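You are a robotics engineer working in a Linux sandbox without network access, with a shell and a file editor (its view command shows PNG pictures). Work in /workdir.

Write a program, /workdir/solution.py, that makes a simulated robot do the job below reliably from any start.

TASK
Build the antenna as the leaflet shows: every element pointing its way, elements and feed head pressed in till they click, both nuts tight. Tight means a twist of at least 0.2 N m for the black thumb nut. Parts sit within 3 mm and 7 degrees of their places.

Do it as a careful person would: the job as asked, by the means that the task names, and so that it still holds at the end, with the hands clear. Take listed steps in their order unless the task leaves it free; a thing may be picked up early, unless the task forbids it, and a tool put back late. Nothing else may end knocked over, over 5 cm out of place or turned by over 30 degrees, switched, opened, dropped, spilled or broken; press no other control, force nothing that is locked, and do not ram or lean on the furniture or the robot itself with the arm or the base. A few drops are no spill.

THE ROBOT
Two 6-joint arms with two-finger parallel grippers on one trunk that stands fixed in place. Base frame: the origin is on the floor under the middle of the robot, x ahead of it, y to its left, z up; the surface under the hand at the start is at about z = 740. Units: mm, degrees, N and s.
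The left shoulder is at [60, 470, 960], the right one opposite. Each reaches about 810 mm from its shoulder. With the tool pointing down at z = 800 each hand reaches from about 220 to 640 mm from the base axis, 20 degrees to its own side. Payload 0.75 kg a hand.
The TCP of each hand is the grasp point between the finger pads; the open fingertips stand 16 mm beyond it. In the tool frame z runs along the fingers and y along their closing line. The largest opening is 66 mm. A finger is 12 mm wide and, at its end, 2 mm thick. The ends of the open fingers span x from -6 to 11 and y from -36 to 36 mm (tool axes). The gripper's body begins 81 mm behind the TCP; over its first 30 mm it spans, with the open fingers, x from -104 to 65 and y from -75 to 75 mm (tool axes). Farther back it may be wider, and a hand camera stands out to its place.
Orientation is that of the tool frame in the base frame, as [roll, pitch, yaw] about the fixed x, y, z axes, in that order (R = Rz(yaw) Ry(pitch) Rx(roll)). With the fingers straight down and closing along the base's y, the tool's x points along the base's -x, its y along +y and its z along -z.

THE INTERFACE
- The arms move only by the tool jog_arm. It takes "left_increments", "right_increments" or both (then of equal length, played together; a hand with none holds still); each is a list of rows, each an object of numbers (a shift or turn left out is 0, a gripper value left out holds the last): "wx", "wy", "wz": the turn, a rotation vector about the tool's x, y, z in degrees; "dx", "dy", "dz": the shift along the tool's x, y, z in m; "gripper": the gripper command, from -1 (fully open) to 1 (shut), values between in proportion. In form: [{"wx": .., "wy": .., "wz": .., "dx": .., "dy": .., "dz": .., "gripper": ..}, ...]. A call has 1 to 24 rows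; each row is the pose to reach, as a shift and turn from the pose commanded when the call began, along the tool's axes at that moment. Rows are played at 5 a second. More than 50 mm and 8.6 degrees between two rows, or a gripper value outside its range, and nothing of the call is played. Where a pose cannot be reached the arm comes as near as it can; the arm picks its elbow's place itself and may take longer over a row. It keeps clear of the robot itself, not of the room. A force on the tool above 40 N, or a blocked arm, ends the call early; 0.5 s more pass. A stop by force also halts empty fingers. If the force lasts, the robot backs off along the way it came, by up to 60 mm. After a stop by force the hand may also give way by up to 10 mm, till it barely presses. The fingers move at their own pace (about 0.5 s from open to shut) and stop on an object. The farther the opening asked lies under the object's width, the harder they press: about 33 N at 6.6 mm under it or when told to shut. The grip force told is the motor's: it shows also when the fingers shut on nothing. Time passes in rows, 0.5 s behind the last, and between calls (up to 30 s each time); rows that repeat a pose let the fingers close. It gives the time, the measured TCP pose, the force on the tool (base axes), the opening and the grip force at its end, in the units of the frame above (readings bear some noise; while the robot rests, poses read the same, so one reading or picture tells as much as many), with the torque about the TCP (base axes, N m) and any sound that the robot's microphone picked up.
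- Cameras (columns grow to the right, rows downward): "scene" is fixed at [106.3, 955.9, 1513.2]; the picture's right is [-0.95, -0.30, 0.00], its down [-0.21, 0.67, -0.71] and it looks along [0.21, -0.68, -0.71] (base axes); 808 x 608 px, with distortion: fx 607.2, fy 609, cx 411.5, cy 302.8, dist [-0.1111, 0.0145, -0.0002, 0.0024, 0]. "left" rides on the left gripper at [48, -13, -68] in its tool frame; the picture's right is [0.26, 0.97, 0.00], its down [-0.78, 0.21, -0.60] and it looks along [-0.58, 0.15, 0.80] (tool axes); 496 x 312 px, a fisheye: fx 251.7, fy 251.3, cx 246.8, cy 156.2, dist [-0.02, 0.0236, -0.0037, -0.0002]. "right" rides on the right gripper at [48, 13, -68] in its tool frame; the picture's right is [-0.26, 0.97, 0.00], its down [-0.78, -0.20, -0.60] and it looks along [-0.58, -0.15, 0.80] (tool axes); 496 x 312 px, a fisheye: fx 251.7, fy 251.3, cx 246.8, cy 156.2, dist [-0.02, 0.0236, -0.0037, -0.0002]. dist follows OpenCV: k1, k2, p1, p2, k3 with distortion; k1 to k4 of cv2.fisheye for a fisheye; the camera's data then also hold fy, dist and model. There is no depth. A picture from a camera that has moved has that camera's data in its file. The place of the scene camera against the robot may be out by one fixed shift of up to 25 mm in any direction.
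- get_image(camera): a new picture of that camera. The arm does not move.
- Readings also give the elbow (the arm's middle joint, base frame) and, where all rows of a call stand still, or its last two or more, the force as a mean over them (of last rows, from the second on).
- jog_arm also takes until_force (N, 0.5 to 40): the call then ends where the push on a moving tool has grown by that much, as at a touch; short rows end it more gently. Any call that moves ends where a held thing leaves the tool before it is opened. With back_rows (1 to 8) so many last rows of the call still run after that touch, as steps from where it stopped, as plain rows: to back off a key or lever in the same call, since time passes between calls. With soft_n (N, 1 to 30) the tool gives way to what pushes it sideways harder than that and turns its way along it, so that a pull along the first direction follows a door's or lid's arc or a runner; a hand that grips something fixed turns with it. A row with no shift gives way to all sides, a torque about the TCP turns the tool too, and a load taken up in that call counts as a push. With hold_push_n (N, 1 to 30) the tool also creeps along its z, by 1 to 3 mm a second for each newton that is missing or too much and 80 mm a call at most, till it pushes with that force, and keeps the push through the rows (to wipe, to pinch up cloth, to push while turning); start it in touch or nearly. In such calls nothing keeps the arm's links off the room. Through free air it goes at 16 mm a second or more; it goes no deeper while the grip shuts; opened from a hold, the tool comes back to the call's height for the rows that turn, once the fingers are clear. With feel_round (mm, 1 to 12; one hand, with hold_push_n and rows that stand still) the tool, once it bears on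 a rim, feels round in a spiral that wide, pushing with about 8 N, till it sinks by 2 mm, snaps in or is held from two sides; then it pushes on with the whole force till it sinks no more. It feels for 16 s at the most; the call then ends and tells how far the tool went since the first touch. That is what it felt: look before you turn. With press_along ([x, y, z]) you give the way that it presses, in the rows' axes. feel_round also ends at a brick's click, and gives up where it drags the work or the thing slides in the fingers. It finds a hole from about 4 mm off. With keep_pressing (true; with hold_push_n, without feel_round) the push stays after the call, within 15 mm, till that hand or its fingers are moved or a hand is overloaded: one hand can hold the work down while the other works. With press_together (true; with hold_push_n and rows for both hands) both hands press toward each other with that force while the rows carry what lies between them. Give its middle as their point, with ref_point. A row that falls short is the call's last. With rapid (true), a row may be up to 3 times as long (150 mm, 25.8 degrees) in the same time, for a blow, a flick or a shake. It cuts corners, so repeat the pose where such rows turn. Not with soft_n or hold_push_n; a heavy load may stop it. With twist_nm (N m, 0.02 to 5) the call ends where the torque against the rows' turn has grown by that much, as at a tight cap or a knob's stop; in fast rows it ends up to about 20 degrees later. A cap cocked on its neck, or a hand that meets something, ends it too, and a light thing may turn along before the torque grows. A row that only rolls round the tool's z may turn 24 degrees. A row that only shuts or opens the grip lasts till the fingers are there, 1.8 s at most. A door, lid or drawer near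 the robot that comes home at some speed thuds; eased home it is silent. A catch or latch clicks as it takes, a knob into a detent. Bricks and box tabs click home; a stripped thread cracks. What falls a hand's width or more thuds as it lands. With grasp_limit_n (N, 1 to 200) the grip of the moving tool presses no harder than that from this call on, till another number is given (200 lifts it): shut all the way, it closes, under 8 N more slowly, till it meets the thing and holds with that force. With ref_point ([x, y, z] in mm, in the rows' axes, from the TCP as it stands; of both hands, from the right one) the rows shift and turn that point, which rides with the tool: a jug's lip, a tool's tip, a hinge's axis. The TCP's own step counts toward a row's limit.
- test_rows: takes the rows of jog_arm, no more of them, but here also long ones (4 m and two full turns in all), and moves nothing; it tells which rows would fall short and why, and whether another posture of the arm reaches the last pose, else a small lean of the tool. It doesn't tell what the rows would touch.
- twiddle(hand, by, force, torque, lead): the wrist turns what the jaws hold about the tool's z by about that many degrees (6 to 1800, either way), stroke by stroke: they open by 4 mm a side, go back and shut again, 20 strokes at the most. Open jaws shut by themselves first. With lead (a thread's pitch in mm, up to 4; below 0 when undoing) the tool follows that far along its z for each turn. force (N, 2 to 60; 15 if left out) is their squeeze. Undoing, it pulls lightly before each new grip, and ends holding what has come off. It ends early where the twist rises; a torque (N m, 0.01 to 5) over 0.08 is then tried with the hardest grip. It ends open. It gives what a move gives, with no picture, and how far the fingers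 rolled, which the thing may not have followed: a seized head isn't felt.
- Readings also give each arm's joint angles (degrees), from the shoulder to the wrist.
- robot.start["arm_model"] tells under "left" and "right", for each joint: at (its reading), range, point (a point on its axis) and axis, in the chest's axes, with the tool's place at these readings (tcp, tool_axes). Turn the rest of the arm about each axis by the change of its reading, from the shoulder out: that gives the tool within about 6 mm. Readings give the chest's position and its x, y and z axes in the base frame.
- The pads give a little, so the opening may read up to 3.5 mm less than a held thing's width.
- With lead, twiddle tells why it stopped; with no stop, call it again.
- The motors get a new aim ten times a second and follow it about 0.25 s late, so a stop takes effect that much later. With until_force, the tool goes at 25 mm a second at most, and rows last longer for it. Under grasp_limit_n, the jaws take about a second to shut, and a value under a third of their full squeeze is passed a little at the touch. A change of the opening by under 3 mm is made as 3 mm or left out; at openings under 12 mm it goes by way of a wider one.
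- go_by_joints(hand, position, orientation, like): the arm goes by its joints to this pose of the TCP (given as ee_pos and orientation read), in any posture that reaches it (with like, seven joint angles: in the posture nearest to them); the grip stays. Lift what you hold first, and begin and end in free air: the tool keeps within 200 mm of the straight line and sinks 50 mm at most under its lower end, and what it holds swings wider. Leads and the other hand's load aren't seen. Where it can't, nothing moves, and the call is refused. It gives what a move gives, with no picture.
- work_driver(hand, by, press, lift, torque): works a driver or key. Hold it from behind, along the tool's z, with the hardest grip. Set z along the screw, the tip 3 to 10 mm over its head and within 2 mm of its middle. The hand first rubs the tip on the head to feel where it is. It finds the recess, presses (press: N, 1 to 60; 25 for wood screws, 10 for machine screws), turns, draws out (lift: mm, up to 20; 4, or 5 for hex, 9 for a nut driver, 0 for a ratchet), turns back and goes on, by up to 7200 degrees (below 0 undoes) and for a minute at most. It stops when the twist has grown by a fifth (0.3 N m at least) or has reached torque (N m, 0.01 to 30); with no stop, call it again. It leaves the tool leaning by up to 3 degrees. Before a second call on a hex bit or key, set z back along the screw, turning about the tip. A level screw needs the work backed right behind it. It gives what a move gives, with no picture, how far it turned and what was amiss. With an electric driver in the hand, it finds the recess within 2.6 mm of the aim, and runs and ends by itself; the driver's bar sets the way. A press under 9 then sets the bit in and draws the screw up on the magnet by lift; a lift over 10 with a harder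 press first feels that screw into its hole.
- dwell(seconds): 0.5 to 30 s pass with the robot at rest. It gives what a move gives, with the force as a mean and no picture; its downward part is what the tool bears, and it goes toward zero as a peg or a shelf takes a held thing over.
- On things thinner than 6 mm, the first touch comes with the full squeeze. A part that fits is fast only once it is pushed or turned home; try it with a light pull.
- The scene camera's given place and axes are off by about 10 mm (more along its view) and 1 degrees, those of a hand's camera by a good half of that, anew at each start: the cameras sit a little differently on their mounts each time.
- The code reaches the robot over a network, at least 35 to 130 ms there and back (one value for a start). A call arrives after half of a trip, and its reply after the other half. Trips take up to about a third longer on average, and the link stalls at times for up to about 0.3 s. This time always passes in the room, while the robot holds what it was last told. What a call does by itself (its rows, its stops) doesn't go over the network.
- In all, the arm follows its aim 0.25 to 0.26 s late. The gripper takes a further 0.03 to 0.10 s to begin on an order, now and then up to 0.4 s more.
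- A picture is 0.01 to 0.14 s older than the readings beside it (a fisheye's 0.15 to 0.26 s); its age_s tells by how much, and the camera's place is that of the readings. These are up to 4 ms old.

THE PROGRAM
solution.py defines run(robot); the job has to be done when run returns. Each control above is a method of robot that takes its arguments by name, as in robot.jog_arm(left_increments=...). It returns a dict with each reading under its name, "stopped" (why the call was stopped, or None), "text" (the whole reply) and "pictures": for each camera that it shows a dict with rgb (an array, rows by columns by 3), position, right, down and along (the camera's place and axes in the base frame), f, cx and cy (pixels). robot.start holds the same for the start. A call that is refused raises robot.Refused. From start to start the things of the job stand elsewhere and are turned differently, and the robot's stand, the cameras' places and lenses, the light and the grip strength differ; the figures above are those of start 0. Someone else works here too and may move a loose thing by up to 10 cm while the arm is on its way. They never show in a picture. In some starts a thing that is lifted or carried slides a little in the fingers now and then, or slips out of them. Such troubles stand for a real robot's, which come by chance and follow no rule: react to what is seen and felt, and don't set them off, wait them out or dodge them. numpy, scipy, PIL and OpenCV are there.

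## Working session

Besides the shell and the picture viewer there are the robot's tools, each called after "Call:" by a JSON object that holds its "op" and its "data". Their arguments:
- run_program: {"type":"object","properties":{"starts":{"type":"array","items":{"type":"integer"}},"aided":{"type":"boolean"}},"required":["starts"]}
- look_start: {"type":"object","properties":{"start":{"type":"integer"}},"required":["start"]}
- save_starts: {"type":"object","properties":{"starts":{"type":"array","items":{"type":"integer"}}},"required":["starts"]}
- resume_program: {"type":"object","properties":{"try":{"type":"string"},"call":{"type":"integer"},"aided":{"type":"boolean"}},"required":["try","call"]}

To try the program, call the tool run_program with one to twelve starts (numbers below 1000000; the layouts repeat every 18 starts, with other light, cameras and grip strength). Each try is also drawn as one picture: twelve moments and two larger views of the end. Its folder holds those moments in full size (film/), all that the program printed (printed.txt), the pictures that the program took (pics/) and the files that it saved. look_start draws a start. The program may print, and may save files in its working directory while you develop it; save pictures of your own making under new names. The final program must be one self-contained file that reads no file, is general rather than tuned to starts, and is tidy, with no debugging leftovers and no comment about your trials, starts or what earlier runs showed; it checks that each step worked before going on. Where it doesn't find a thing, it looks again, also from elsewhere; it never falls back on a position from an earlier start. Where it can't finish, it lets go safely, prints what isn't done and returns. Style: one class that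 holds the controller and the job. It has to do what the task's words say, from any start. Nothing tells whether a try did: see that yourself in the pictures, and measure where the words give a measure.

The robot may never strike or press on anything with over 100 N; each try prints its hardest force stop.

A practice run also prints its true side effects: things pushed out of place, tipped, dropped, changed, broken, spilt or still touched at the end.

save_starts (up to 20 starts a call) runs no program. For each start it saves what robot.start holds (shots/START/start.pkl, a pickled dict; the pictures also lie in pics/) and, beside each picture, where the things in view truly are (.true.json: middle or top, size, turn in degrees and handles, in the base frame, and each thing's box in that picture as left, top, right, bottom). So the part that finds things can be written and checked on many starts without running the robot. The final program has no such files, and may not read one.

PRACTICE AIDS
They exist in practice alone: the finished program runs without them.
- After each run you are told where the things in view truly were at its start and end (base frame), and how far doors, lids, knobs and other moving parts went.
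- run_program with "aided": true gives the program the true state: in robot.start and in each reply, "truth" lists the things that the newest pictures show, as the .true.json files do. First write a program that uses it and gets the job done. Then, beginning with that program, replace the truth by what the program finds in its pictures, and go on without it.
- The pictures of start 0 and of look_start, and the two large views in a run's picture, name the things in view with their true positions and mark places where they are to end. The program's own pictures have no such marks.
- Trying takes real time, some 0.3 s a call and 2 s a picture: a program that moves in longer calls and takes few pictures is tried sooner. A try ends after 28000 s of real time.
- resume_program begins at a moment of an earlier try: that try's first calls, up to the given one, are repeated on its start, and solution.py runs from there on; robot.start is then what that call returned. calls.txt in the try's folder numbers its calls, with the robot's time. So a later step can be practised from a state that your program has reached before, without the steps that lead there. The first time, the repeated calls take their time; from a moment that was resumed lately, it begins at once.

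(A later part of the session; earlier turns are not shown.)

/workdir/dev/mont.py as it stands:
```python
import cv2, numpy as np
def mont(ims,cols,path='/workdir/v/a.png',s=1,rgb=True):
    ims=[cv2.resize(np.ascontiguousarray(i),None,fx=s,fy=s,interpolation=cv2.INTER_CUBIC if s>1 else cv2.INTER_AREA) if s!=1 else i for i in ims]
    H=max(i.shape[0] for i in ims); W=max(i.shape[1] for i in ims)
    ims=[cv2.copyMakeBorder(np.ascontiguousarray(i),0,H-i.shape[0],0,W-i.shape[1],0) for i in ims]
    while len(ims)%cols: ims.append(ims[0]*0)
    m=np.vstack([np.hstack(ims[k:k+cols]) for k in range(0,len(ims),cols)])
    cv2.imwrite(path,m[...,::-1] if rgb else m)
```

```bash
cd /workdir; cat src/i_look.py src/j_route.py
```

```text
    # ------------------------------------------------------------ looking

    def screens(self, *apart):
        """The known things, as what may hide others."""
        return [(thing.shape, thing.pose, .5) for thing in self.things if thing.pose is not None and thing not in apart]

    def pose_view(self, view):
        """Gives a view its camera's place and its finger mask, by the present calibration."""
        arm = self.arms[view.side < 0]
        view.pose = grip_pose(arm.side, view.readings, arm.errors) @ to_pose(arm.errors[9:]) @ arm.mount
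        if arm.gain is not None:
            if view.opening not in arm.masks:
                arm.masks[view.opening] = finger_mask(view, arm.mount, view.opening)
            view.gain, view.mask = arm.gain, arm.masks[view.opening]
        return view

    def look(self, arm):
        self.read(self.robot.dwell(seconds=.5))
        view = make_view(self.robot.get_image(camera=arm.name)['pictures'][arm.name])
        view.side, view.readings, view.opening = arm.side, arm.readings, round(arm.opening)
        return self.pose_view(view)

    def vantage(self, arm, target, reach, like, *apart):
        """A pose of the hand, turned much as like is, from which its camera sees a point at that reach; and its cost."""
        yaw, pitch, roll, stretch = (axis.ravel() for axis in np.meshgrid(
            (0, -20, 20, -45, 45, -90, 90, -135, 135, 180), (0, -15, 15, -30, 30), (0, -15, 15, -30, 30), (1, 1.25, 1.6)))
        aims = apply(arm.mount, np.outer(reach * stretch, unit(np.array([0, -.3, 1]))))
        poses = move(*target) @ turn('y', pitch) @ turn('x', roll) @ turn('z', yaw) @ placed(like, 0) @ move(*-aims.T)
        costs = abs(yaw) / 40 + np.hypot(pitch, roll) / 15 + 8 * (stretch - 1) + strain(arm.side, poses)
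        points = self.surroundings(arm, hands=False)
        screens = [(shape, inv(pose)) for shape, pose, _ in self.screens(arm.load, *apart)]

        def trouble(index):
            eye = apply(poses[index], arm.mount[:3, 3])
            hidden = any(entry(shape, apply(local, eye), apply(local, [target]))[0] < .93 for shape, local in screens)
            return crowding(self.room(arm, poses[index], points), 14, 16) + 3 * hidden
        cost, index = cheapest(costs, trouble, 150)
        return cost, None if index is None else poses[index]

    def look_at(self, arms, target, reach, like, *apart):
        """A view of a point by whichever of the arms has the best one, in a list that is empty if none has any."""
        options = [(*self.vantage(arm, target, reach, like, *apart), arm) for arm in arms]
        _, pose, arm = min(options, key=lambda option: option[0] + 3 * (option[2].load is not None) + option[2].parked)
        if pose is None:
            return []
        self.park(self.other(arm))
        self.travel(arm, pose, None if arm.load else OPEN)
        return [self.look(arm)]

    def sight_boom(self, view):
        """Finds the lower boom in a view and takes that into the calibration."""
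        arm, boom = self.arms[view.side < 0], self.boom
        reach = 40 if not arm.sightings else 24 if len(arm.sightings) < 4 else 12
        swing = slide(self.pose_view(view), boom.shape, boom.pose, reach)[1]
        result = fit([view], boom.shape, view.pose @ swing @ inv(view.pose) @ boom.pose, [10, 10, 10, 3, 3, 3],
                     reaches=(7, 5, 3, 2, 1.5))
        if result.score > .45 and result.count > 110:
            root = np.linalg.cholesky(result.knowledge + 1e-6 * np.eye(6)).T
            arm.sightings.append((view.readings, inv(view.pose) @ result.pose, root))
            boom.pose = calibrate(self.arms, boom.pose)

    def seat_camera(self, arm, views):
        """Finds how a camera sits on its hand, from what stays the same in its views: the open fingers."""
        still = Record(**vars(views[0]))
        still.image, still.gain = (np.median([getattr(view, name) for view in views], 0).astype(np.float32)
                                   for name in ('image', 'gain'))
        still.pose = arm.mount
        mount, score = find_mount(still, arm.opening)
        if score > .6:
            arm.mount, arm.gain, arm.masks = mount, still.gain, {}
        return score > .6

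    def find_lower_boom(self):
        """Looks along the bench from above until the colour bands of the lower boom show."""
        left, views = self.arms[0], []
        for x, y, yaw in ((380, 200, 0), (380, 330, 0), (360, 80, 0), (420, 460, 0), (480, 260, 20), (300, 260, -20)):
            self.travel(left, move(x, y, TABLE + 250) @ turn('z', yaw) @ DOWN, OPEN)
            views.append(self.look(left))
            pose, bands = max((band_pose([view], BOOM_TOP, lambda poses: (poses[:, 1, 1] > .95) & (poses[:, 0, 3] > 370))
                               for view in views), key=lambda found: found[1])
            if len(views) > 1 and bands > 6:
                self.boom.pose = pose
                return views
        raise RuntimeError('the lower boom is not to be seen')

    def calibrate_arms(self):
        """Shows the lower boom to each hand's camera from several sides, and learns how arms and cameras are off."""
        self.park(self.arms[1])
        views = self.find_lower_boom()
        slants = ((0, 0, 0, 250), (0, 15, 25, 200), (70, 0, -15, 210), (165, 25, 0, 240), (-65, -10, 0, 210), (-15, -30, 0, 200),
                  (0, -10, -30, 200))
        for arm, places in zip(self.arms, ((150, 230, 200, 150, 70, 110, 60), (250, 270, 240, 260, 290, 230, 280))):
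            for attempt in range(3):
                for place, (yaw, pitch, roll, reach) in zip(places, slants):
                    like = turn('y', pitch) @ turn('x', roll * arm.side * -1) @ turn('z', yaw * arm.side + 20 * attempt) @ DOWN
                    views += self.look_at([arm], apply(self.boom.pose, (0, -place, 0)), reach + 25, like)
                own = [view for view in views if view.side == arm.side]
                arm.sightings = []
                if self.seat_camera(arm, own):
                    for view in own:
                        self.sight_boom(view)
                if len(arm.sightings) >= 5:
                    break
            else:
                raise RuntimeError(f'the {arm.name} camera does not make out the lower boom')
        return views

    def stations(self, yaw=0.):
        """Views that cover the bench, one after the other."""
        for row, y in enumerate(np.linspace(BENCH[1][1] - 90, BENCH[1][0] + 90, 7)):
            for x in (-150, 90)[::1 if row % 2 else -1]:
                target = apply(self.boom.pose, (x, y, FLOOR))
                yield from self.look_at(self.arms, target, 320, turn('z', yaw) @ DOWN)

    def find_fixtures(self, views):
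        """Finds the leaflet, the racks, the trays and the like, to keep clear of them."""
        self.add('stand', stand(), 'white', self.boom.pose)
        self.add('base plate', base_plate(), 'black', self.boom.pose)
        screens, area = self.screens(), BENCH + self.boom.pose[:2, 3:]
        board = leaflet()
        plan = plan_view(views, [(area[0, 1] - 160, area[0, 1] + 40), area[1]], TABLE, screens)
        guess = outline_poses(plan, board, np.arange(-15, 15, .5), 1)[0]
        near = nearest_views(views, apply(guess, (20, 0, 30)), [], 6)
        self.add('leaflet', board, 'many', fit(near, board, guess, [8, 8, .1, .1, 10, 2], screens, (8, 5, 3, 2)).pose)
        plans = {height: plan_view(views, area, TABLE + height, screens) for height in (8, 20)}
        for kind, (shape, paint, height, count) in fixtures().items():
            guesses = outline_poses(plans[8 if height < 10 else 20], shape, np.arange(-45, 45, 2.), count + 3)
            results = [fit(nearest_views(views, guess[:3, 3], screens, 5), shape, placed(guess, (*guess[:2, 3], TABLE + height)),
                           [4, 4, 1, .3, .3, 3], screens) for guess in guesses]
            for result in sorted(results, key=merit)[-count:]:
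                if result.score > .3:
                    self.add(kind, shape, paint, result.pose)

    def vacant(self, points, others=None):
        """Which points lie over the bench, before the leaflet and outside some things (all known ones unless told)."""
        flat = points.reshape(-1, 3)
        local = apply(inv(self.boom.pose), flat)[:, :2]
        free = ((local > np.array(BENCH)[:, 0]) & (local < np.array(BENCH)[:, 1])).all(1)
        for thing in self.things:
            if thing.kind == 'leaflet':
                local = apply(inv(thing.pose), flat)
                free &= (local[:, 0] < 0) | (abs(local[:, 1]) > 220)
            elif thing.pose is not None and free.any() and (others is None or thing in others):
                free[free] = distance(thing.shape, apply(inv(thing.pose), flat[free])) > 3
        return free.reshape(points.shape[:-1])

    def candidates(self, views, thing):
        """Fits of a part at all the places in the views where it might be."""
        def masks(*paints):
            return [(other.shape, other.pose, 1.5) for other in self.things
                    if other.pose is not None and (other.paint in paints or other.kind == 'element')]
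        screens = self.screens()
        if thing.kind == 'upper boom':
            pose = band_pose(views, TABLE + 25, lambda poses: self.vacant(apply(poses, thing.shape.middle + [0, 0, 8])),
                             masks('many'))[0]
            near = nearest_views(views, apply(pose, thing.shape.middle), [], 6)
            return [best_fit(near, thing.shape, pose @ thing.alike, [6, 6, 6, 3, 8, 3], screens, 6)]
        points = meeting_points(views, thing.paint, masks('many', thing.paint), self.vacant)
        if thing.paint == 'white':
            points += meeting_points(views, 'bright white', masks('many'), self.vacant)
            points += [apply(other.pose, (0, 0, 11)) for other in self.things if other.kind == 'holder']
        return [find_part(views, thing, point, screens) for index, point in enumerate(points)
                if all(norm(point - earlier) > 4 for earlier in points[:index])]

    def missing(self):
        return [thing for thing in self.things if thing.pose is None]

    def detect(self, views):
        """Looks in the views for the parts whose places are not known. The best fits are dealt out first."""
        for large in (True, False):
            sorts = {(thing.kind, thing.paint): thing for thing in self.missing() if (thing.kind == 'upper boom') == large}
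            finds = [(result, sort) for sort, thing in sorts.items() for result in self.candidates(views, thing)]
            for result, sort in sorted(finds, key=lambda find: -find[0].score * find[0].count / (find[0].count + 10)):
                thing = next((thing for thing in self.missing() if (thing.kind, thing.paint) == sort), None)
                if thing and result.score > .42 and result.count > 20 and self.vacant(result.pose[:3, 3]):
                    thing.pose = self.bedded(thing, result.pose)

    def bedded(self, thing, pose):
        """A part's pose, set down onto what the part lies on if that is near."""
        points = apply(pose, thing.shape.cloud)
        drop = points[:, 2].min() - TABLE
        for other in self.things:
            if other.kind in ('tray', 'rest', 'rack', 'holder', 'base plate'):
                top = headroom(other.shape, other.pose) + TABLE + np.ptp(other.shape.corners[:, 2])
                over = distance(other.shape, apply(inv(other.pose), points * [1, 1, 0] + [0, 0, top - 2])) < -1
                drop = (points[over, 2] - top).min(initial=drop)
        return move(z=-drop) @ pose if abs(drop) < 6 else pose

    def survey(self):
        views, more = self.calibrate_arms(), list(self.stations())
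        for view in more:
            self.sight_boom(view)
        views = [self.pose_view(view) for view in views + more]
        self.read(self.reply)
        self.find_fixtures(views)
        self.detect(views)
        for yaw in (70, -70):
            if self.missing():
                views += self.stations(yaw)
                self.detect(views)

    @staticmethod
    def lose(thing):
        if thing.pose is not None:
            thing.last_seen, thing.pose = apply(thing.pose, thing.shape.middle), None

    def search(self, thing, views=()):
        """Looks for a part: in the views at hand, round the place where it was, and then all over the bench."""
        def more_views():
            for yaw, pitch, roll in ((0, 0, 0), (20, -20, 20), (-60, 10, -20)) if thing.last_seen is not None else ():
                like = turn('y', pitch) @ turn('x', roll) @ turn('z', yaw) @ DOWN
                yield self.look_at(self.arms, np.r_[thing.last_seen[:2], TABLE], 300, like)
            for yaw in (0, 70, -70):
                yield list(self.stations(yaw))
                for other in self.things:
                    if other.loose and other.paint == thing.paint and not self.holder(other):
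                        self.lose(other)
        views = list(views)
        for fresh in more_views():
            views += fresh
            if len(views) > 1:
                self.detect(views)
            if thing.pose is not None:
                return
        raise RuntimeError(f'the {thing.paint} {thing.kind} is not to be found')

    def confirm(self, thing, views):
        """Refines the pose of a part on the bench. Tells whether it lies as was thought; if not, it is sought."""
        before = thing.pose
        screens = screens_before(views, apply(before, thing.shape.cloud), self.screens(thing))
        rough = best_fit(views, thing.shape, before @ thing.alike, [3, 3, 3, 5, 5, 5], screens, 6).pose
        result = fit(views, thing.shape, self.bedded(thing, rough), [4, 4, 1, 4, 4, 6], screens, (3, 2, 1.5), rough,
                     move(*apply(rough, thing.shape.middle)))
        latest = fit(views[-1:], thing.shape, result.pose, [.5] * 6, screens, (1.5,))
        if result.score < .38 or (latest.count > 15 and latest.score < .25):
            self.lose(thing)
            self.search(thing, views[-1:])
            return False
        thing.pose = result.pose
        far, turned = gap(before, thing.pose)
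        return far < 5 and turned < 12

    def measure_load(self, arm, view):
        """Finds in a view, by either camera, how a part sits in a hand. Tells whether it sits as was thought."""
        thing, before = arm.load, arm.load.pose
        own = view.side == arm.side
        screens = self.screens(thing) + [(hand_shape(arm.side, round(arm.opening)), arm.pose, .5)] * (not own)
        screens = screens_before([view], apply(before, thing.shape.cloud), screens)
        shape, spread = thing.shape, [3, .5, 2, 1, 3, 1] if own else [3, 1.5, 2, 5, 4, .25]
        if own and thing.kind == 'element':     # seen from within its plane, the bare rod misleads as to its slope
            shape, spread[4] = Record(**{**vars(shape), 'edges': shape.edges[shape.edges[:, 19] != 2]}), .7
        slips = [move(x, 0, z) @ turn('y', angle) for angle, x, z in itertools.product((0, -12, 12, -25, 25), (0, -6, 6), (0, 5))]
        guesses = [*(before @ thing.alike[:1 if own else None]), *(arm.pose @ slips[1:] @ inv(arm.grasp['pose']))]
        results = []
        for guess in guesses:
            results.append(fit([view], shape, guess, spread, screens, (8, 5, 3, 2, 1.5), about=arm.pose))
            best = max(results, key=merit)
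            if len(results) >= (1 if own else len(thing.alike)) and best.score > .48:
                break
        if best.score < .35:
            raise RuntimeError(f'the {thing.paint} {thing.kind} does not show in the {arm.name} hand')
        thing.pose, arm.grasp['pose'] = best.pose, inv(best.pose) @ arm.pose
        far, turned = gap(before, best.pose)
        return far < 6 and turned < 12

    def site(self, view, step):
        """Where a step's place on the antenna appears to lie in a view."""
        base, goal = step.base, step.base.pose @ step.place
        result = fit([view], base.shape, base.pose, [2, 2, 1, .5, .5, .6], self.screens(base), (6, 4, 2, 1.5), about=goal)
        return result.pose @ step.place if result.score > .35 else goal

    # ------------------------------------------------------------ choosing how to hold a part

    def nearby(self, arm, thing, places, *more):
        """The points of the surroundings, and of more bodies (shape, pose), that a hand at work at some places can come near."""
        points = np.vstack([self.surroundings(arm, thing, hands=False)] + [apply(pose, shape.cloud) for shape, pose in more])
        places = places.reshape(-1, 4, 4)[:, :3, 3]
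        reach = thing.shape.radius * 2 + 260
        return points[((points > places.min(0) - reach) & (points < places.max(0) + reach)).all(1)]

    @staticmethod
    def posture_costs(arm, grasps, poses):
        """What speaks against having the open hand at these poses, the things around aside."""
        costs = lean(poses) / 20 + strain(arm.side, poses)
        for shift in (poses @ move(z=-STANDOFF), move(z=STANDOFF) @ poses):
            costs += strain(arm.side, shift) / 3
        for width in np.unique(grasps['width']):
            some = grasps['width'] == width
            costs[some] += crowding(headroom(hand_shape(arm.side, round(width + GAPE)), poses[some]), .5, 3)
        return costs

    @staticmethod
    def access(arm, thing, grasp, pose, points):
        """The cost of the tightness of the open hand's way to a grasp of a part at a pose."""
        if clearance(hand_shape(arm.side, round(grasp['width'] + 5)), grasp['pose'], thing.shape.cloud, 2) < .8:
            return np.inf
        hand, room = hand_shape(arm.side, round(grasp['width'] + GAPE)), 7.
        for back in (0, 10, 24, STANDOFF):
            room = clearance(hand, pose @ grasp['pose'] @ move(z=-back), points, room) if room > 1 else room
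        return float(crowding(room, 1, 7))

    def taking(self, arm, thing, grasps, *more):
        """The costs of picking a part up by each grasp, and a closer check of one."""
        points = self.nearby(arm, thing, thing.pose, *more)
        return (grasps['cost'] + self.posture_costs(arm, grasps, thing.pose @ grasps['pose']),
                functools.lru_cache(None)(lambda index: self.access(arm, thing, grasps[index], thing.pose, points)))

    def setting(self, arm, thing, grasps, goals, usable):
        """The costs of setting a part at one of the goals by each grasp, and a closer check of one: added cost and goal."""
        points, costs = self.nearby(arm, thing, goals), np.full((len(grasps), len(goals)), np.inf)
        costs[usable] = self.posture_costs(arm, grasps[usable], goals @ grasps['pose'][usable, None])

        @functools.lru_cache(None)
        def check(index):
            cost, goal = cheapest(costs[index], lambda k: self.access(arm, thing, grasps[index], goals[k], points), 30)
            return cost - costs[index].min(), goal
        return costs.min(1), check

    def meeting(self, giver, thing, held, wanted, points):
        """The cost of passing a part from one grasp to another, and the part's best pose for that."""
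        holds = [(giver, held), (self.other(giver), wanted)]
        hands = [hand_shape(arm.side, round(grasp['width'] + GAPE)) for arm, grasp in holds]
        giving = apply(held['pose'], hands[0].cloud)
        room = min(clearance(hands[1], wanted['pose'] @ move(z=-back), giving, 10) for back in (0, 20))
        cost = crowding(room, 3, 10) + self.access(holds[1][0], thing, wanted, np.eye(4), giving[:0])
        if cost == np.inf:
            return cost, None
        poses, costs = meeting_poses(*[grasp['pose'] for _, grasp in holds[::giver.side]])
        for arm, grasp in holds:
            costs += strain(arm.side, poses @ grasp['pose']) + strain(arm.side, poses @ grasp['pose'] @ move(z=-STANDOFF)) / 2

        def trouble(index):
            bodies = [(thing.shape, poses[index])] + [(hand, poses[index] @ grasp['pose']) for hand, (_, grasp) in zip(hands, holds)]
            return crowding(min(min(clearance(*body, points, 22), headroom(*body)) for body in bodies), 18, 22)
        extra, index = cheapest(costs, trouble, 40)
        return cost + extra, None if index is None else poses[index]

    def route(self, thing, goals, mounting=True):
        """The cheapest way of a part to one of the goals: its cost, its holds (arm, grasp) in turn, and that goal."""
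        holder, best = self.holder(thing), Record(cost=HOPELESS, holds=None)
        grasps = np.append(thing.grasps, holder.grasp) if holder else thing.grasps
        last = np.arange(len(grasps)) == len(grasps) - 1
        takes = {arm.name: (np.where(last & (arm is holder), 0, np.inf), lambda index: 0.) if holder
                 else self.taking(arm, thing, grasps) for arm in self.arms}
        usable = grasps['firm'] if mounting else np.isfinite(np.minimum(takes['left'][0], takes['right'][0]))
        sets = {arm.name: self.setting(arm, thing, grasps, goals, usable) for arm in self.arms}
        points = self.surroundings(self.arms[0], thing, hands=False)
        points = points[points[:, 2] > TABLE + 30]
        for hops, first in itertools.product(range(3 if mounting else 1), self.arms):
            arms = [first, self.other(first), first][:hops + 1]
            costs = [takes[first.name][0]] + [np.where(last & bool(holder), np.inf, grasps['cost'] + 7)] * hops
            costs[-1] = costs[-1] + sets[arms[-1].name][0]
            costs[1:-1] = [np.where(grasps['passing'], cost, np.inf) for cost in costs[1:-1]]
            layers = [np.argsort(cost)[:min(500, np.isfinite(cost).sum())] for cost in costs]
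            if not min(map(len, layers)):
                continue
            edges = [passing_costs(grasps['pose'][a], grasps['pose'][b]) for a, b in zip(layers, layers[1:])]

            def check_node(layer, node):
                index = layers[layer][node]
                return ((takes[first.name][1](index) if layer == 0 else 0)
                        + (sets[arms[-1].name][1](index)[0] if layer == hops else 0))

            def check_edge(layer, a, b):
                return self.meeting(arms[layer], thing, grasps[layers[layer][a]], grasps[layers[layer + 1][b]], points)[0]

            cost, chain = cheapest_chain([cost[layer] for cost, layer in zip(costs, layers)], edges, check_node, check_edge, best.cost)
            if chain:
                best = Record(cost=cost, holds=[(arm, grasps[layer[node]].copy()) for arm, layer, node in zip(arms, layers, chain)],
                              goal=goals[sets[arms[-1].name][1](layers[-1][chain[-1]])[1]])
        return best
```

```bash
cd /workdir; cat src/k_skill.py src/l_job.py; cat dev/devrun.py dev/t4.py dev/off.py dev/sv.py dev/nt.sh dev/p1.py
```

```text
    # ------------------------------------------------------------ handling parts

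    def grip(self, arm, thing, grasp):
        """Shuts the fingers and checks that they have the part. The pads set it straight but for their own plane."""
        off = to_step(inv(thing.pose @ grasp['pose']) @ arm.pose)
        grasp['pose'] = grasp['pose'] @ to_pose(off * [1, 0, 1, 0, 1, 0])
        self.set_fingers(arm, SHUT)
        if not grasp['width'] - 4.5 < arm.opening < grasp['width'] + 3.5:
            self.set_fingers(arm, max(arm.opening, grasp['width']) + GAPE)
            self.line(arm, arm.pose @ move(z=-STANDOFF))
            raise RuntimeError(f'the {arm.name} hand missed the {thing.paint} {thing.kind}')
        arm.load, arm.grasp = thing, grasp

    def release(self, arm):
        """Opens the fingers a little and draws the hand back."""
        arm.load = None
        self.set_fingers(arm, arm.grasp['width'] + GAPE)
        self.line(arm, arm.pose @ move(z=-STANDOFF))

    def check_load(self, arm):
        if arm.load and arm.opening < arm.grasp['width'] - 4.8 - .2 * max(0, arm.grasp['width'] - 8):
            thing, arm.load = arm.load, None
            self.lose(thing)
            raise RuntimeError(f'the {thing.paint} {thing.kind} slipped out of the {arm.name} hand')

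    def close_in(self, arm, thing, grasp):
        """Brings the open fingers round a part and shuts them."""
        goal = thing.pose @ grasp['pose']
        self.line(arm, goal @ move(z=-20), grasp['width'] + GAPE)
        self.settle(arm, goal @ move(z=-20), [1.5, 1.5, 2.5, 1.5, 1.5, 1.5])
        self.line(arm, goal @ move(z=-1), pace=6)
        self.settle(arm, goal, [1, 1, .7, 1.5, 1.5, 1.5])
        self.grip(arm, thing, grasp)

    def lift_out(self, arm):
        """Raises what the hand has taken, drawing it out sideways first if something is above it."""
        points, start = self.surroundings(arm, hands=False), arm.pose
        along = np.degrees(np.arctan2(*arm.load.pose[1::-1, int(arm.load.kind == 'upper boom')]))
        ways = [np.array([(0, 0, STANDOFF)])]
        for lift, length, heading in itertools.product((7, 16), (25, 50, 90, 140, 200, 260, 320), along + np.arange(0, 360, 30)):
            x, y, _ = apply(turn('z', heading), (length, 0, 0))
            ways.append(np.array([(0, 0, lift), (x, y, lift), (x, y, lift + STANDOFF)]))
        costs = np.array([norm(way[-1]) / 60 + strain(arm.side, move(*way.T) @ start).max() / 3 for way in ways])

        def trouble(index):
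            corners, cost = np.vstack([(0, 0, 0), ways[index]]), 0.
            for a, b in zip(corners, corners[1:]):
                for shift in np.linspace(a, b, int(norm(b - a) / 7) + 2)[1:]:
                    needed = min(5, norm(shift) / 4 - 4)
                    cost += max(0, needed - self.room(arm, move(*shift) @ start, points))
                    if cost > 40:
                        return 40
            return cost
        index = cheapest(costs, trouble)[1]
        for shift in ways[index or 0]:
            self.line(arm, move(*shift) @ start, pace=8)
        self.check_load(arm)

    def pick(self, arm, thing, grasp):
        """Picks a part up, unless it turns out to lie otherwise than was thought."""
        like = thing.pose @ grasp['pose']
        middle = (like[:3, 3] + apply(thing.pose, thing.shape.middle if thing.kind == 'upper boom' else (0, 0, 0))) / 2
        views = self.look_at([arm], middle, 190, like @ turn('x', 20 * arm.side), thing)
        if views and not self.confirm(thing, views):
            return
        pose = thing.pose @ grasp['pose'] @ move(z=-STANDOFF)
        wide = self.room(arm, pose, self.surroundings(arm), OPEN) > 8
        self.park(self.other(arm))
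        self.travel(arm, pose, OPEN if wide else grasp['width'] + GAPE)
        if self.confirm(thing, views + [self.look(arm)]):
            self.close_in(arm, thing, grasp)
            self.lift_out(arm)

    def hand_over(self, giver, grasp):
        """Passes a part to the other hand, unless it turns out to sit otherwise than was thought."""
        thing, taker = giver.load, self.other(giver)
        pose = self.meeting(giver, thing, giver.grasp, grasp, self.surroundings(giver, hands=False))[1]
        if gap(pose, thing.pose)[0] > 3 or gap(pose, thing.pose)[1] > 3:
            self.park(taker)
            self.travel(giver, pose @ giver.grasp['pose'])
            self.check_load(giver)
        self.travel(taker, thing.pose @ grasp['pose'] @ move(z=-STANDOFF), min(OPEN, grasp['width'] + 35))
        if self.measure_load(giver, self.look(taker)):
            self.close_in(taker, thing, grasp)
            self.release(giver)
            self.park(giver)
            self.check_load(taker)

    def fetch(self, thing, goals, mounting=True):
        """Gets a part into a hand that can set it at one of the goals. Gives that arm and that goal."""
        for _ in range(12):
            if thing.pose is None:
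                self.search(thing)
            route, holder = self.route(thing, goals, mounting), self.holder(thing)
            if not route.holds and mounting:
                self.relocate(thing, lambda: self.route(thing, goals).cost)
            elif not route.holds:
                break
            elif not holder:
                self.pick(route.holds[0][0], thing, route.holds[0][1])
            elif len(route.holds) > 1:
                self.hand_over(holder, route.holds[1][1])
            else:
                return holder, route.goal
        raise RuntimeError(f'the {thing.paint} {thing.kind} cannot be brought to its place')

    def free_places(self, thing):
        """Poses in which a part may be laid down on the bench, the handiest first."""
        x, y, yaw = (axis.ravel() for axis in np.meshgrid(np.arange(-215, 120, 45), np.arange(-600, 300, 50), np.arange(0, 360, 45)))
        spots = self.boom.pose @ move(x, y, FLOOR) @ turn('z', yaw + 22 * (y % 100 > 0))
        poses = (spots[:, None] @ move(*-thing.shape.middle * [1, 1, 0]) @ thing.resting).reshape(-1, 4, 4)
        poses = move(z=-headroom(thing.shape, poses)) @ poses
        poses = poses[self.vacant(apply(poses, thing.shape.corners[::5]), ()).all(1)]
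        costs = norm(apply(poses, thing.shape.middle)[:, :2] - (340, 80), axis=1) + self.dice.uniform(0, 250, len(poses))
        points = self.surroundings(self.arms[0], thing, hands=False)
        points = points[points[:, 2] < TABLE + 50]
        return (pose for pose in poses[np.argsort(costs)] if clearance(thing.shape, pose, points, 22) >= 22)

    def relocate(self, thing, prospect):
        """Lays a part down elsewhere, at a place for which prospect() gives a low cost."""
        places, options, holder, pose = self.free_places(thing), [], self.holder(thing), thing.pose
        for _ in range(25):
            goals = np.array(list(itertools.islice(places, 8)))
            route = self.route(thing, goals, False) if len(goals) else None
            if route and route.holds:
                thing.pose = route.goal
                if holder:
                    holder.load = None
                options.append((route.cost + prospect(), route.goal))
                thing.pose = pose
                if holder:
                    holder.load = thing
            if sum(cost < HOPELESS for cost, _ in options) > 3:
                break
        cost, goal = min(options, key=lambda option: option[0], default=(np.inf, None))
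        if cost >= HOPELESS:
            raise RuntimeError(f'the {thing.paint} {thing.kind} cannot be got at')
        self.lay_down(*self.fetch(thing, goal[None], False))

    def lay_down(self, arm, goal):
        pose = goal @ arm.grasp['pose']
        self.park(self.other(arm))
        self.travel(arm, move(z=25) @ pose)
        self.check_load(arm)
        self.line(arm, move(z=2) @ pose, pace=6)
        self.settle(arm, pose, [4, 4, .8, 2, 2, 3])
        self.release(arm)

    # ------------------------------------------------------------ mounting parts

    def aim(self, arm, step, twist, height, tolerances=(.4, .4, 1.2, 1, 1, 1)):
        """Holds a part at a height above its place. twist: which of its like ways round it is to take.
        Gives the pose that the part is to have, as the hand's camera sees it."""
        thing = arm.load
        foot = (0, thing.shape.middle[1], thing.shape.corners[:, 2].min())
        self.park(self.other(arm))
        self.travel(arm, move(z=height + 14) @ step.base.pose @ step.place @ twist @ arm.grasp['pose'])
        for above in (height + 4, height):
            self.check_load(arm)
            view = self.look(arm)
            self.measure_load(arm, view)
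            site = self.site(view, step)
            pose = move(z=above) @ site @ twist @ arm.grasp['pose']
            self.line(arm, pose, pace=5)
            self.settle(arm, pose, tolerances, apply(inv(twist @ arm.grasp['pose']), foot))
        return site

    def press(self, arm, force, **options):
        """Presses straight down. Tells whether something was heard to snap in."""
        reply = self.jog(arm, np.zeros((5, 6)), hold_push_n=force, press_along=(-arm.tool[2, :3]).tolist(), **options)
        arm.lead = np.zeros(6)
        return any(line.startswith('heard') and ('snap' in line or 'click' in line) for line in reply['text'].split('\n'))

    @staticmethod
    def height_over(site, thing):
        return apply(inv(site) @ thing.pose, thing.shape.middle)[2] - thing.shape.middle[2]

    def give_up_try(self, arm, site, height, trouble):
        self.check_load(arm)
        self.line(arm, move(z=max(height - self.height_over(site, arm.load), 0) + 10) @ arm.pose, pace=5)
        raise RuntimeError(f'the {arm.load.paint} {arm.load.kind} {trouble}')

    def plug_in(self, arm, step, twist):
        """Presses an element or the feed head into its square hole until it snaps."""
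        thing = arm.load
        height = 3 - thing.shape.corners[:, 2].min() - step.place[2, 3]
        site = self.aim(arm, step, twist, height)
        snapped = self.press(arm, 28, feel_round=3)
        for pitch, roll in ((0, 0), (3, 0), (-3, 0), (6, 1.5), (-6, -1.5)):
            depth = self.height_over(site, thing)
            if snapped or depth > height - 6:
                break
            mouth = site @ twist @ move(z=-step.place[2, 3])
            rocked = mouth @ turn('y', pitch) @ turn('x', roll) @ move(z=step.place[2, 3] + max(depth, 0) + 1)
            self.line(arm, rocked @ arm.grasp['pose'])
            snapped = self.press(arm, 30)
        if not snapped:
            self.give_up_try(arm, site, height, 'did not snap in')
        self.release(arm)

    def slip_on(self, arm, step, twist):
        """Lowers a spacer over its stud, or the upper boom over both."""
        thing = arm.load
        height = STUD_TOP + 3 - thing.shape.corners[:, 2].min() - step.place[2, 3]
        site = self.aim(arm, step, twist, height, (.3, .3, 1.2, .4, 1, .1) if thing.kind == 'upper boom' else (.4, .4, 1.2, 1, 1, 2))
        self.press(arm, 9, feel_round=3)
        if self.height_over(site, thing) > 2.5:
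            self.give_up_try(arm, site, height, 'did not go on')
        self.release(arm)

    def screw_on(self, arm, step, twist):
        raise RuntimeError('nut')

    # ------------------------------------------------------------ the job

    def leaflet_steps(self):
        """What goes where, in the leaflet's order. The rods point to either side in turn, the upper ones against the lower."""
        def step(kind, paint, base, place, skill):
            return Record(kind=kind, paint=paint, base=base, place=place, skill=skill, thing=None, done=False)

        def elements(base, first):
            return [step('element', colour, base, move(0, -place, 8.3) @ turn('z', first + 180 * index), 'plug_in')
                    for index, (colour, place) in enumerate(zip(COLOURS, SOCKETS))]
        lower, upper = self.boom, next(thing for thing in self.things if thing.kind == 'upper boom')
        return [*elements(lower, 0),
                step('spacer', 'brass', lower, move(0, 0, 10), 'slip_on'),
                step('spacer', 'white', lower, move(0, -FAR_STUD, 10), 'slip_on'),
                step('upper boom', 'many', lower, move(0, 0, 40), 'slip_on'),
                *[step('nut', 'black', upper, move(0, -place, NUT_HEIGHT / 2), 'screw_on') for place in (0, FAR_STUD)],
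                *elements(upper, 180),
                step('feed head', 'white', upper, move(0, -FEED_SOCKET, 11), 'plug_in')]

    def choose(self, step):
        """The part for a step: the one in hand, else the handiest, with a liking for one that the rods would roof over."""
        def cost(thing):
            x, y, _ = apply(inv(self.boom.pose) @ thing.pose, thing.shape.middle)
            roofed = (-FEED_SOCKET < y < 40) * max(0, 190 - abs(x)) / 6
            return self.route(thing, goals).cost - roofed * (step.base is self.boom) - 100 * bool(self.holder(thing))
        goals = step.base.pose @ step.place
        things = [thing for thing in self.things if thing.loose and (thing.kind, thing.paint) == (step.kind, step.paint)]
        goals = goals @ things[0].same
        known = [thing for thing in things if thing.pose is not None]
        return min(known, key=cost) if len(known) > 1 else (known or things)[0]

    def mount(self, step):
        thing, goal = self.choose(step), step.base.pose @ step.place
        arm, twisted = self.fetch(thing, goal @ thing.same)
        getattr(self, step.skill)(arm, step, inv(goal) @ twisted)
        self.inspect(arm, thing, goal)
        thing.loose, step.done = False, True

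    def inspect(self, arm, thing, goal):
        """Checks by sight that a part sits at its place."""
        view = self.look(arm)
        result = fit([view], thing.shape, goal, [1, 1, 1, 1, 1, 1], self.screens(thing), (4, 2, 1.5))
        thing.pose = result.pose if thing.kind == 'upper boom' else goal
        if result.score < .3:
            self.lose(thing)
            raise RuntimeError(f'the {thing.paint} {thing.kind} is not at its place')

    def recover(self):
        """Draws both hands clear after a mishap."""
        for arm in self.arms:
            try:
                self.check_load(arm)
            except RuntimeError as trouble:
                print(trouble)
            if not arm.parked and self.room(arm, arm.pose, self.surroundings(arm)) < 10:
                back = move(z=25) @ arm.pose if arm.load else arm.pose @ move(z=-STANDOFF)
                self.line(arm, back, None if arm.load else min(OPEN, arm.opening + 4))

    def attempt(self, action, *arguments, tries=8):
        for _ in range(tries):
            try:
                return action(*arguments)
            except RuntimeError as trouble:
                print(trouble)
                self.recover()
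        raise RuntimeError('too many mishaps')

    def build(self):
        self.steps = self.leaflet_steps()
        self.attempt(self.survey, tries=1)
        for step in self.steps:
            self.attempt(self.mount, step)
        for arm in self.arms:
            self.park(arm)


def run(robot):
    Antenna(robot).build()
import sys,os,time,traceback; sys.path.insert(0,'/workdir/dev')
from dbg import *
import main
T0=time.time()
def say(*a):
    with open('notes.txt','a') as f: print(*a,file=f)
class Proxy:
    def __init__(s,robot,n=0): s.robot=robot; s.n=n; s.start=robot.start; s.Refused=robot.Refused; s.pics=0
    def __getattr__(s,name):
        f=getattr(s.robot,name)
        def g(**k):
            s.n+=1; r=f(**k)
            if name=='get_image': s.pics+=1
            elif r.get('stopped') or name=='twiddle' or set(k)-{'left_increments','right_increments','seconds'} or 'click' in r['text'] or 'thud' in r['text']:
                txt=[l for l in r['text'].split('\n') if not l.startswith(('left_','right_','chest','t:','left joints','right joints'))]
                say(f'   #{s.n}',name,*[f'{a[:6]}={b}' for a,b in k.items() if 'incr' not in a and a not in('hand','press_along')],' | '.join(txt).replace('; the commanded pose is now the measured one','').replace('tool went since the first touch','went').replace('it sank and bears again, or is held from two sides','sank')[:400])
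            return r
        return g
def P6(P): return None if P is None else np.r_[P[:3,3],Rotation.from_matrix(P[:3,:3]).as_euler('xyz',degrees=True)].round(1).tolist()
def nm(t): return f'{t.paint} {t.kind}{t.number}'
class Dev(Antenna):
    def look(s,arm):
        v=super().look(arm); os.makedirs('views',exist_ok=True); s.nv=getattr(s,'nv',0)+1; v.n=s.nv
        d=dict(vars(v),image=v.image.astype('u1'),mask=None,things=[(t.number,t.pose) for t in s.things],arms=[(a.pose,a.opening) for a in s.arms],mount=arm.mount,call=s.robot.n)
        pickle.dump(d,open(f'views/{s.nv}.pkl','wb')); return v
    def save(s,tag):
        s.read(s.robot.dwell(seconds=.5)); os.makedirs('ck',exist_ok=True)
        st={k:v for k,v in vars(s).items() if k not in('robot','reply')}
        masks=[a.masks for a in s.arms]
        for a in s.arms: a.masks={}
        keep=[(t,t.grasps) for t in s.things if hasattr(t,'grasps')]
        for t,_ in keep: t.grasps=None
        pickle.dump(st,open(f'ck/{s.robot.n}.pkl','wb'))
        for t,g in keep: t.grasps=g
        for a,m in zip(s.arms,masks): a.masks=m
        say(f'== ck {s.robot.n} {tag} t={s.reply["t"]:.0f} real={time.time()-T0:.0f} cpu={time.process_time():.0f} view={getattr(s,"nv",0)}')
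def restore(c,path):
    st=pickle.load(open(path,'rb')); vars(c).update(st); G={}
    for t in c.things:
        if hasattr(t,'grasps'):
            if (t.kind,t.paint) not in G: G[t.kind,t.paint]=make_grasps(t.kind,t.shape)
            t.grasps=G[t.kind,t.paint]; t.same,t.alike,t.resting=attitudes(t.kind,t.shape)
    if not hasattr(c,'dice'): c.dice=np.random.default_rng(0)
    return c
def begin(robot,cls=Dev):
    if robot.start['t']>1:
        path=open('/workdir/dev/resume.txt').read().strip(); c=restore(cls.__new__(cls),path)
        c.robot=Proxy(robot,int(os.path.basename(path)[:-4])); c.read(robot.start); return c,True
    return cls(Proxy(robot)),False
def gs(g):
    P=g['pose']; return 'w%.0f p%s z%s y%s'%(g['width'],P[:3,3].round(1).tolist(),P[:3,2].round(2).tolist(),P[:3,1].round(1).tolist())
def st(P): return to_step(P).round(1).tolist()
def wrapm(name,report):
    f=getattr(Antenna,name)
    def g(s,*a,**k):
        pre=report(s,None,*a,**k); r=f(s,*a,**k); report(s,(r,pre),*a,**k); return r
    setattr(Dev,name,g)
LAST={}
_fit=main.fit
def fit2(*a,**k):
    r=_fit(*a,**k); LAST.setdefault('fits',[]).append(r); del LAST['fits'][:-60]; return r
main.fit=fit2
def r_route(s,o,t,*a,**k):
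    if o and not getattr(s,'quiet',0): say(f' #{s.robot.n} route',nm(t),'%.1f'%o[0].cost,*[a.name[0]+' '+gs(g) for a,g in o[0].holds or []])
def r_confirm(s,o,t,v):
    if not o: LAST['fits']=[]; return t.pose
    F=LAST['fits']; say(f'  v{s.nv} confirm',o[0],st(inv(o[1])@t.pose),'head %.1f'%headroom(t.shape,t.pose),'sc %.2f/%d %.2f/%d'%(F[-2].score,F[-2].count,F[-1].score,F[-1].count))
def r_load(s,o,a,v):
    if not o: LAST['fits']=[]; return a.load.pose
    b=max(LAST['fits'],key=merit); say(f'  v{s.nv} load',o[0],st(inv(o[1])@a.load.pose),'sc %.2f/%d n%d'%(b.score,b.count,len(LAST['fits'])))
def r_site(s,o,v,step):
    if o: b=LAST['fits'][-1]; LAST['site']=o[0]; say('   site',st(inv(step.base.pose@step.place)@o[0]),'sc %.2f/%d'%(b.score,b.count))
def r_press(s,o,a,*x,**k):
    r=st(inv(LAST['site'])@a.load.pose) if a.load and 'site' in LAST else None
    if not o: return r
    say('   press',o[1],'->',r,o[0],a.opening)
def r_inspect(s,o,a,t,goal):
    if o: b=LAST['fits'][-1]; say(f'  v{s.nv} inspect',st(inv(goal)@b.pose),'sc %.2f/%d'%(b.score,b.count))
def quiet(name):
    f=getattr(Antenna,name)
    def g(s,*a,**k):
        s.quiet=getattr(s,'quiet',0)+1
        try: return f(s,*a,**k)
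        finally: s.quiet-=1
    setattr(Dev,name,g)
quiet('choose')
main.print=lambda *a: say('!!',*a)
def r_settle(s,o,a,goal,tol,point=(0,0,0)):
    if not o: return s.robot.n
    if not o[0] or s.robot.n-o[1]>8: say('   settle',o[0],s.robot.n-o[1],(apply(a.pose,point)-apply(goal,point)).round(1),st(a.pose@inv(goal))[3:])
def r_grip(s,o,a,t,g):
    if not o: return a.pose
    say(f'  #{s.robot.n} grip',a.name,a.opening,'moved',st(inv(o[1])@a.pose))
for n,r in dict(route=r_route,confirm=r_confirm,measure_load=r_load,site=r_site,settle=r_settle,grip=r_grip,press=r_press,inspect=r_inspect).items(): wrapm(n,r)
from devrun import *
STOP=int(open('/workdir/dev/stop.txt').read())
def run(robot):
    c,resumed=begin(robot)
    try:
        if not resumed:
            c.survey(); say(P6(c.boom.pose),[len(a.sightings) for a in c.arms],len(c.things),'missing',[nm(t) for t in c.missing()]); c.save('survey')
        if not hasattr(c,'steps'): c.steps=c.leaflet_steps()
        for i,step in enumerate(c.steps[:STOP]):
            if not step.done:
                c.attempt(c.mount,step,tries=3); c.save(f'step {i} {step.paint} {step.kind}')
        for a in c.arms: c.park(a)
    except Exception: say(traceback.format_exc())
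from devrun import *
import glob
def rdir(run): return glob.glob(f'/workdir/runs/{run}*')[0]
def load(run,n=None):
    d=rdir(run); n=n or max(int(os.path.basename(p)[:-4]) for p in glob.glob(d+'/ck/*.pkl'))
    return restore(Antenna.__new__(Antenna),f'{d}/ck/{n}.pkl')
def mk(c,d,repose=False):
    v=Record(**d); v.image=v.image.astype('f4'); v.mask=np.full(v.image.shape[:2],1e9,'f4'); P=v.pose; c.pose_view(v)
    if not repose: v.pose=P
    return v
def view(c,run,n,repose=False): return mk(c,pickle.load(open(f'{rdir(run)}/views/{n}.pkl','rb')),repose)
def sviews(c,run): return [mk(c,d) for d in pickle.load(open(rdir(run)+'/survey.pkl','rb'))]
def at(c,v):
    for n,P in v.things:
        if n<len(c.things): c.things[n].pose=P
def over(c,v,s=2,things=None):
    im=canvas(v,s)
    for t in things or c.things:
        if t.pose is not None and t.kind!='shoulders': draw(im,v,t.shape,t.pose,c.screens(t),pitch=3)
    return im
from off import *
def shown(run,ns,cols=2,s=1.4,ck=None,rows=312):
    c=load(ck or run); ims=[]
    for n in ns:
        v=view(c,run,n); at(c,v); im=over(c,v,s)[:int(rows*s)]; cv2.putText(im,str(n),(5,20),0,.7,(255,255,0),2); ims.append(im)
    mont(ims,cols)
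if __name__=='__main__': shown(sys.argv[1],list(map(int,sys.argv[2:])))
#!/bin/bash
# nt.sh RUN [all]: compact notes
if [ -n "$2" ]; then cat /workdir/runs/$1*/notes.txt | cut -c1-200; else cat /workdir/runs/$1*/notes.txt | grep -v "route \|confirm True\| site \| grip " | cut -c1-170; fi
from off import *
def goal_of(t,upper=False):
    i=COLOURS.index(t.paint); return move(0,-SOCKETS[i],8.3+40*upper)@turn('z',180*((i+upper)%2))
def gs(g): 
    P=g['pose']; return 'w%.0f p%s z%s y%s'%(g['width'],P[:3,3].round().astype(int).tolist(),P[:3,2].round(1).tolist(),P[:3,1].round(1).tolist())
if __name__=='__main__':
  c=load('013'); c.things[11].pose=to_pose([324.9,-141,745.9,0,0,0])@turn('z',-90.3)@turn('y',4.4)@turn('x',-90)
  n=[0]; m=c.meeting
  def mm(*a): n[0]+=1; return m(*a)
  c.meeting=mm
  for t in c.things:
    if t.loose: t.pose=c.bedded(t,t.pose)
  for t in c.things:
    if t.loose:
        G=goal_of(t) if t.kind=='element' else move(0,0,40) if t.kind=='upper boom' else move(0,-349,51) if t.kind=='feed head' else move(0,-312*(t.paint=='white'),10 if t.kind=='spacer' else 48.6)
        t0=time.time(); n[0]=0; r=c.route(t,c.boom.pose@G@t.same)
        print(nm(t),t.pose[:2,3].round(),'%.1fs n%d cost %.1f'%(time.time()-t0,n[0],r.cost),*[a.name[0]+' '+gs(g) for a,g in r.holds or []])
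```

```bash
cd /workdir; dev/nt.sh 016 a | tail -50; ls runs/016_start0 runs/016_start0/film; cat dev/dbg.py
```

```text
  #221 grip left 16.9 moved [-0.5, -0.2, 0.0, 0.1, -0.1, 0.1]
 #225 route red element3 3.0 l w18 p[-0.6, 0.0, -1.2] z[-0.5, 0.0, -0.86] y[0.0, 1.0, 0.0]
  v62 load True [-0.2, -0.0, -0.8, 0.0, -0.0, -0.2] sc 0.78/28 n1
   site [-0.6, -0.2, -0.2, 0.1, -0.1, 0.2] sc 0.81/181
  v63 load True [-0.1, 0.1, -0.3, -0.0, -0.0, -0.2] sc 0.78/28 n1
   site [-0.6, 0.2, 0.0, 0.2, -0.2, 0.2] sc 0.80/203
   #243 jog_arm hold_p=28 feel_r=3 the left went: [0.2, 0.4, -1.1] | heard: snap | stopped in row 5 (left hand): sank
   press [-0.1, -0.3, 14.0, -0.1, -0.0, 0.0] -> [0.2, 0.3, -1.0, -0.3, -0.2, 0.0] True 16.9
  v64 inspect [-0.1, -0.3, -0.1, -0.1, -0.1, -0.1] sc 0.56/118
== ck 248 step 0 red element t=418 real=75 cpu=4 view=64
 #248 route orange element4 22.6 l w7 p[53.3, 2.5, -0.0] z[-0.26, 0.97, -0.0] y[0.0, -0.0, -1.0] r w7 p[31.0, -6.9, 4.0] z[0.0, -0.87, 0.5] y[0.0, 0.5, 0.9] l w18 p[0.0, 0.0, -3.0] z[0.0, 0.0, -1.0] y
  v65 confirm True [-0.4, -1.0, -0.2, 2.2, 1.6, -5.4] head 1.0 sc 0.78/111 0.78/111
  v66 confirm True [-1.8, 1.5, 0.1, -0.3, -1.2, 3.6] head -0.1 sc 0.65/232 0.58/122
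  #259 grip left 6.4 moved [-0.1, -0.6, 0.1, 0.2, 0.1, -0.2]
 #260 route orange element4 19.0 l w7 p[52.4, 2.4, -0.0] z[-0.26, 0.97, -0.0] y[0.0, -0.0, -1.0] r w7 p[31.0, -6.9, 4.0] z[0.0, -0.87, 0.5] y[0.0, 0.5, 0.9] l w18 p[0.0, 0.0, -3.0] z[0.0, 0.0, -1.0] y
  v67 load True [-0.8, -5.0, -1.3, -1.4, -0.4, 4.0] sc 0.54/114 n4
  #271 grip right 4.8 moved [-0.2, 1.4, 1.2, -0.5, 0.1, 0.2]
 #275 route orange element4 8.2 r w7 p[31.1, -7.2, 4.2] z[-0.0, -0.87, 0.5] y[0.0, 0.5, 0.9] l w18 p[0.0, 0.0, -3.0] z[0.0, 0.0, -1.0] y[0.0, -1.0, 0.0]
  v68 load True [2.4, 1.6, -1.2, -0.1, -0.6, -1.0] sc 0.53/60 n4
  #284 grip left 17.1 moved [-0.3, -1.2, 0.0, 0.2, -0.1, -0.3]
 #287 route orange element4 1.6 l w18 p[0.2, 0.0, -4.3] z[-0.0, -0.0, -1.0] y[0.0, -1.0, 0.0]
  v69 load False [-2.4, -0.1, -5.5, 0.1, 0.0, 0.2] sc 0.65/24 n2
   site [0.2, 0.0, 0.1, -0.2, 0.1, 0.2] sc 0.79/439
  v70 load True [-0.0, -0.1, -0.1, 0.0, -0.1, 0.1] sc 0.65/24 n1
   site [0.2, -0.3, 0.3, -0.3, 0.2, 0.2] sc 0.84/404
   #295 jog_arm hold_p=28 feel_r=3 the left went: [0.2, 0.0, -0.5]
   press [0.4, -0.3, 15.6, 0.0, 0.1, 0.0] -> [-1.8, 0.1, -3.9, -0.0, 0.9, 0.5] False 16.8
   #297 jog_arm hold_p=30 heard: snap
   press [-1.4, 0.3, -1.1, -0.3, 0.2, 0.1] -> [-3.5, -0.0, -6.5, 0.1, 0.8, 0.2] True 16.9
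  v71 inspect [0.5, 0.2, -0.5, 0.1, 0.1, 0.5] sc 0.59/63
== ck 302 step 1 orange element t=539 real=182 cpu=7 view=71
 #302 route yellow element6 26.9 l w7 p[30.0, 3.6, 1.0] z[-0.26, 0.93, 0.25] y[0.0, -0.3, 1.0] r w7 p[70.0, -7.7, 2.1] z[0.0, -0.97, 0.26] y[0.0, -0.3, -1.0] l w18 p[0.0, 0.0, -3.0] z[0.0, 0.0, -1.0] 
  v72 confirm True [-0.1, 0.3, 0.3, -1.9, -0.1, 0.1] head -0.6 sc 0.83/134 0.83/134
  v73 confirm True [0.2, 1.3, -0.1, -0.8, -0.0, -1.9] head -2.2 sc 0.66/234 0.50/103
   settle False 14 [ 1.  -0.2  1.1] [0.1, -0.3, 0.3]
  #326 grip left 6.4 moved [0.0, 4.2, 0.5, -0.6, -0.3, 0.0]
 #327 route yellow element6 18.9 l w7 p[29.6, 2.4, 0.6] z[-0.26, 0.93, 0.25] y[0.0, -0.3, 1.0] r w7 p[70.0, -7.7, 2.1] z[0.0, -0.97, 0.26] y[0.0, -0.3, -1.0] l w18 p[0.0, 0.0, -3.0] z[0.0, 0.0, -1.0] 
!! the yellow element does not show in the left hand
 #333 route yellow element6 18.9 l w7 p[29.6, 2.4, 0.6] z[-0.26, 0.93, 0.25] y[0.0, -0.3, 1.0] r w7 p[70.0, -7.7, 2.1] z[0.0, -0.97, 0.26] y[0.0, -0.3, -1.0] l w18 p[0.0, 0.0, -3.0] z[0.0, 0.0, -1.0] 
!! the yellow element does not show in the left hand
 #340 route yellow element6 18.9 l w7 p[29.6, 2.4, 0.6] z[-0.26, 0.93, 0.25] y[0.0, -0.3, 1.0] r w7 p[70.0, -7.7, 2.1] z[0.0, -0.97, 0.26] y[0.0, -0.3, -1.0] l w18 p[0.0, 0.0, -3.0] z[0.0, 0.0, -1.0] 
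!! the yellow element does not show in the left hand
Traceback (most recent call last):
  File "/workdir/dev/t4.py", line 11, in run
    c.attempt(c.mount,step,tries=3); c.save(f'step {i} {step.paint} {step.kind}')
    ~~~~~~~~~^^^^^^^^^^^^^^^^^^^^^^
  File "/workdir/dev/main.py", line 1703, in attempt
    raise RuntimeError('too many mishaps')
RuntimeError: too many mishaps

runs/016_start0:
calls.txt
ck
film
film.png
notes.txt
pics
printed.txt
solution.py
views

runs/016_start0/film:
00_328s.png
01_346s.png
02_366s.png
03_388s.png
04_408s.png
05_430s.png
06_480s.png
07_507s.png
08_535s.png
09_563s.png
10_593s.png
11_614s.png
import sys,pickle; sys.path.insert(0,'/workdir/dev')
from main import *
from mont import mont
np.set_printoptions(precision=2,suppress=True,linewidth=200)
def rpose(r,h):
    P=move(*r[h+'_ee_pos']); P[:3,:3]=Rotation.from_euler('xyz',r[h+'_orientation'],degrees=True).as_matrix(); return P
def cpose(p):
    U,_,V=np.linalg.svd(np.array([p['right'],p['down'],p['along']]).T); P=move(*p['position']); P[:3,:3]=U@V; return P
def mkview(p,pose=None):
    im=p['rgb'].astype('f4'); g=1/np.median(im[:70].reshape(-1,3),0)
    return Record(image=im,gain=g,dist=np.array(p['dist']),focal=np.array([p['f'],p['fy']]),centre=np.array([p['cx'],p['cy']]),pose=cpose(p) if pose is None else pose,mask=np.full(im.shape[:2],1e9))
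def canvas(v,s=3,gamma=.8): return cv2.resize((255*(np.asarray(v.image)/255.)**gamma).astype('u1'),None,fx=s,fy=s,interpolation=cv2.INTER_CUBIC)
def draw(im,v,shape,P,screens=(),col=(255,0,255),pitch=2):
    s=im.shape[1]/v.image.shape[1]; f=edge_points(v,shape,P,screens,pitch)
    for u,c in zip(f.pixels,f.crease): cv2.circle(im,tuple(((u+.5)*s-.5).round().astype(int).tolist()),1 if s>2.5 else 0,(0,255,255) if c else col,-1)
    return f
def wire(im,v,shape,P,col=(255,0,255)):
    s=im.shape[1]/v.image.shape[1]; L=inv(v.pose)@P
    for e in shape.edges:
        q=apply(L,np.linspace(e[:3],e[3:6],12)); q=q[q[:,2]>2]
        if len(q)>1: cv2.polylines(im,[((project(v,q)+.5)*s-.5).round().astype('i4')],False,col,1)
def crop(im,v,pt,r):
    s=im.shape[1]/v.image.shape[1]; u=((project(v,apply(inv(v.pose),[pt]))[0]+.5)*s).tolist()
    return cv2.getRectSubPix(im,(int(2*r),int(2*r)),(round(u[0])-.5,round(u[1])-.5))
def shots(run,tag=None,cam=None):
    return [e for e in pickle.load(open(f'/workdir/runs/{run}/log.pkl','rb')) if e['kind']=='shot' and tag in(None,e['tag']) and cam in(None,e['cam'])]
def srun(k): return ('007' if k<9 else '008')+f'_start{k}'
def start(k): return pickle.load(open(f'/workdir/shots/{k}/start.pkl','rb'))
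```

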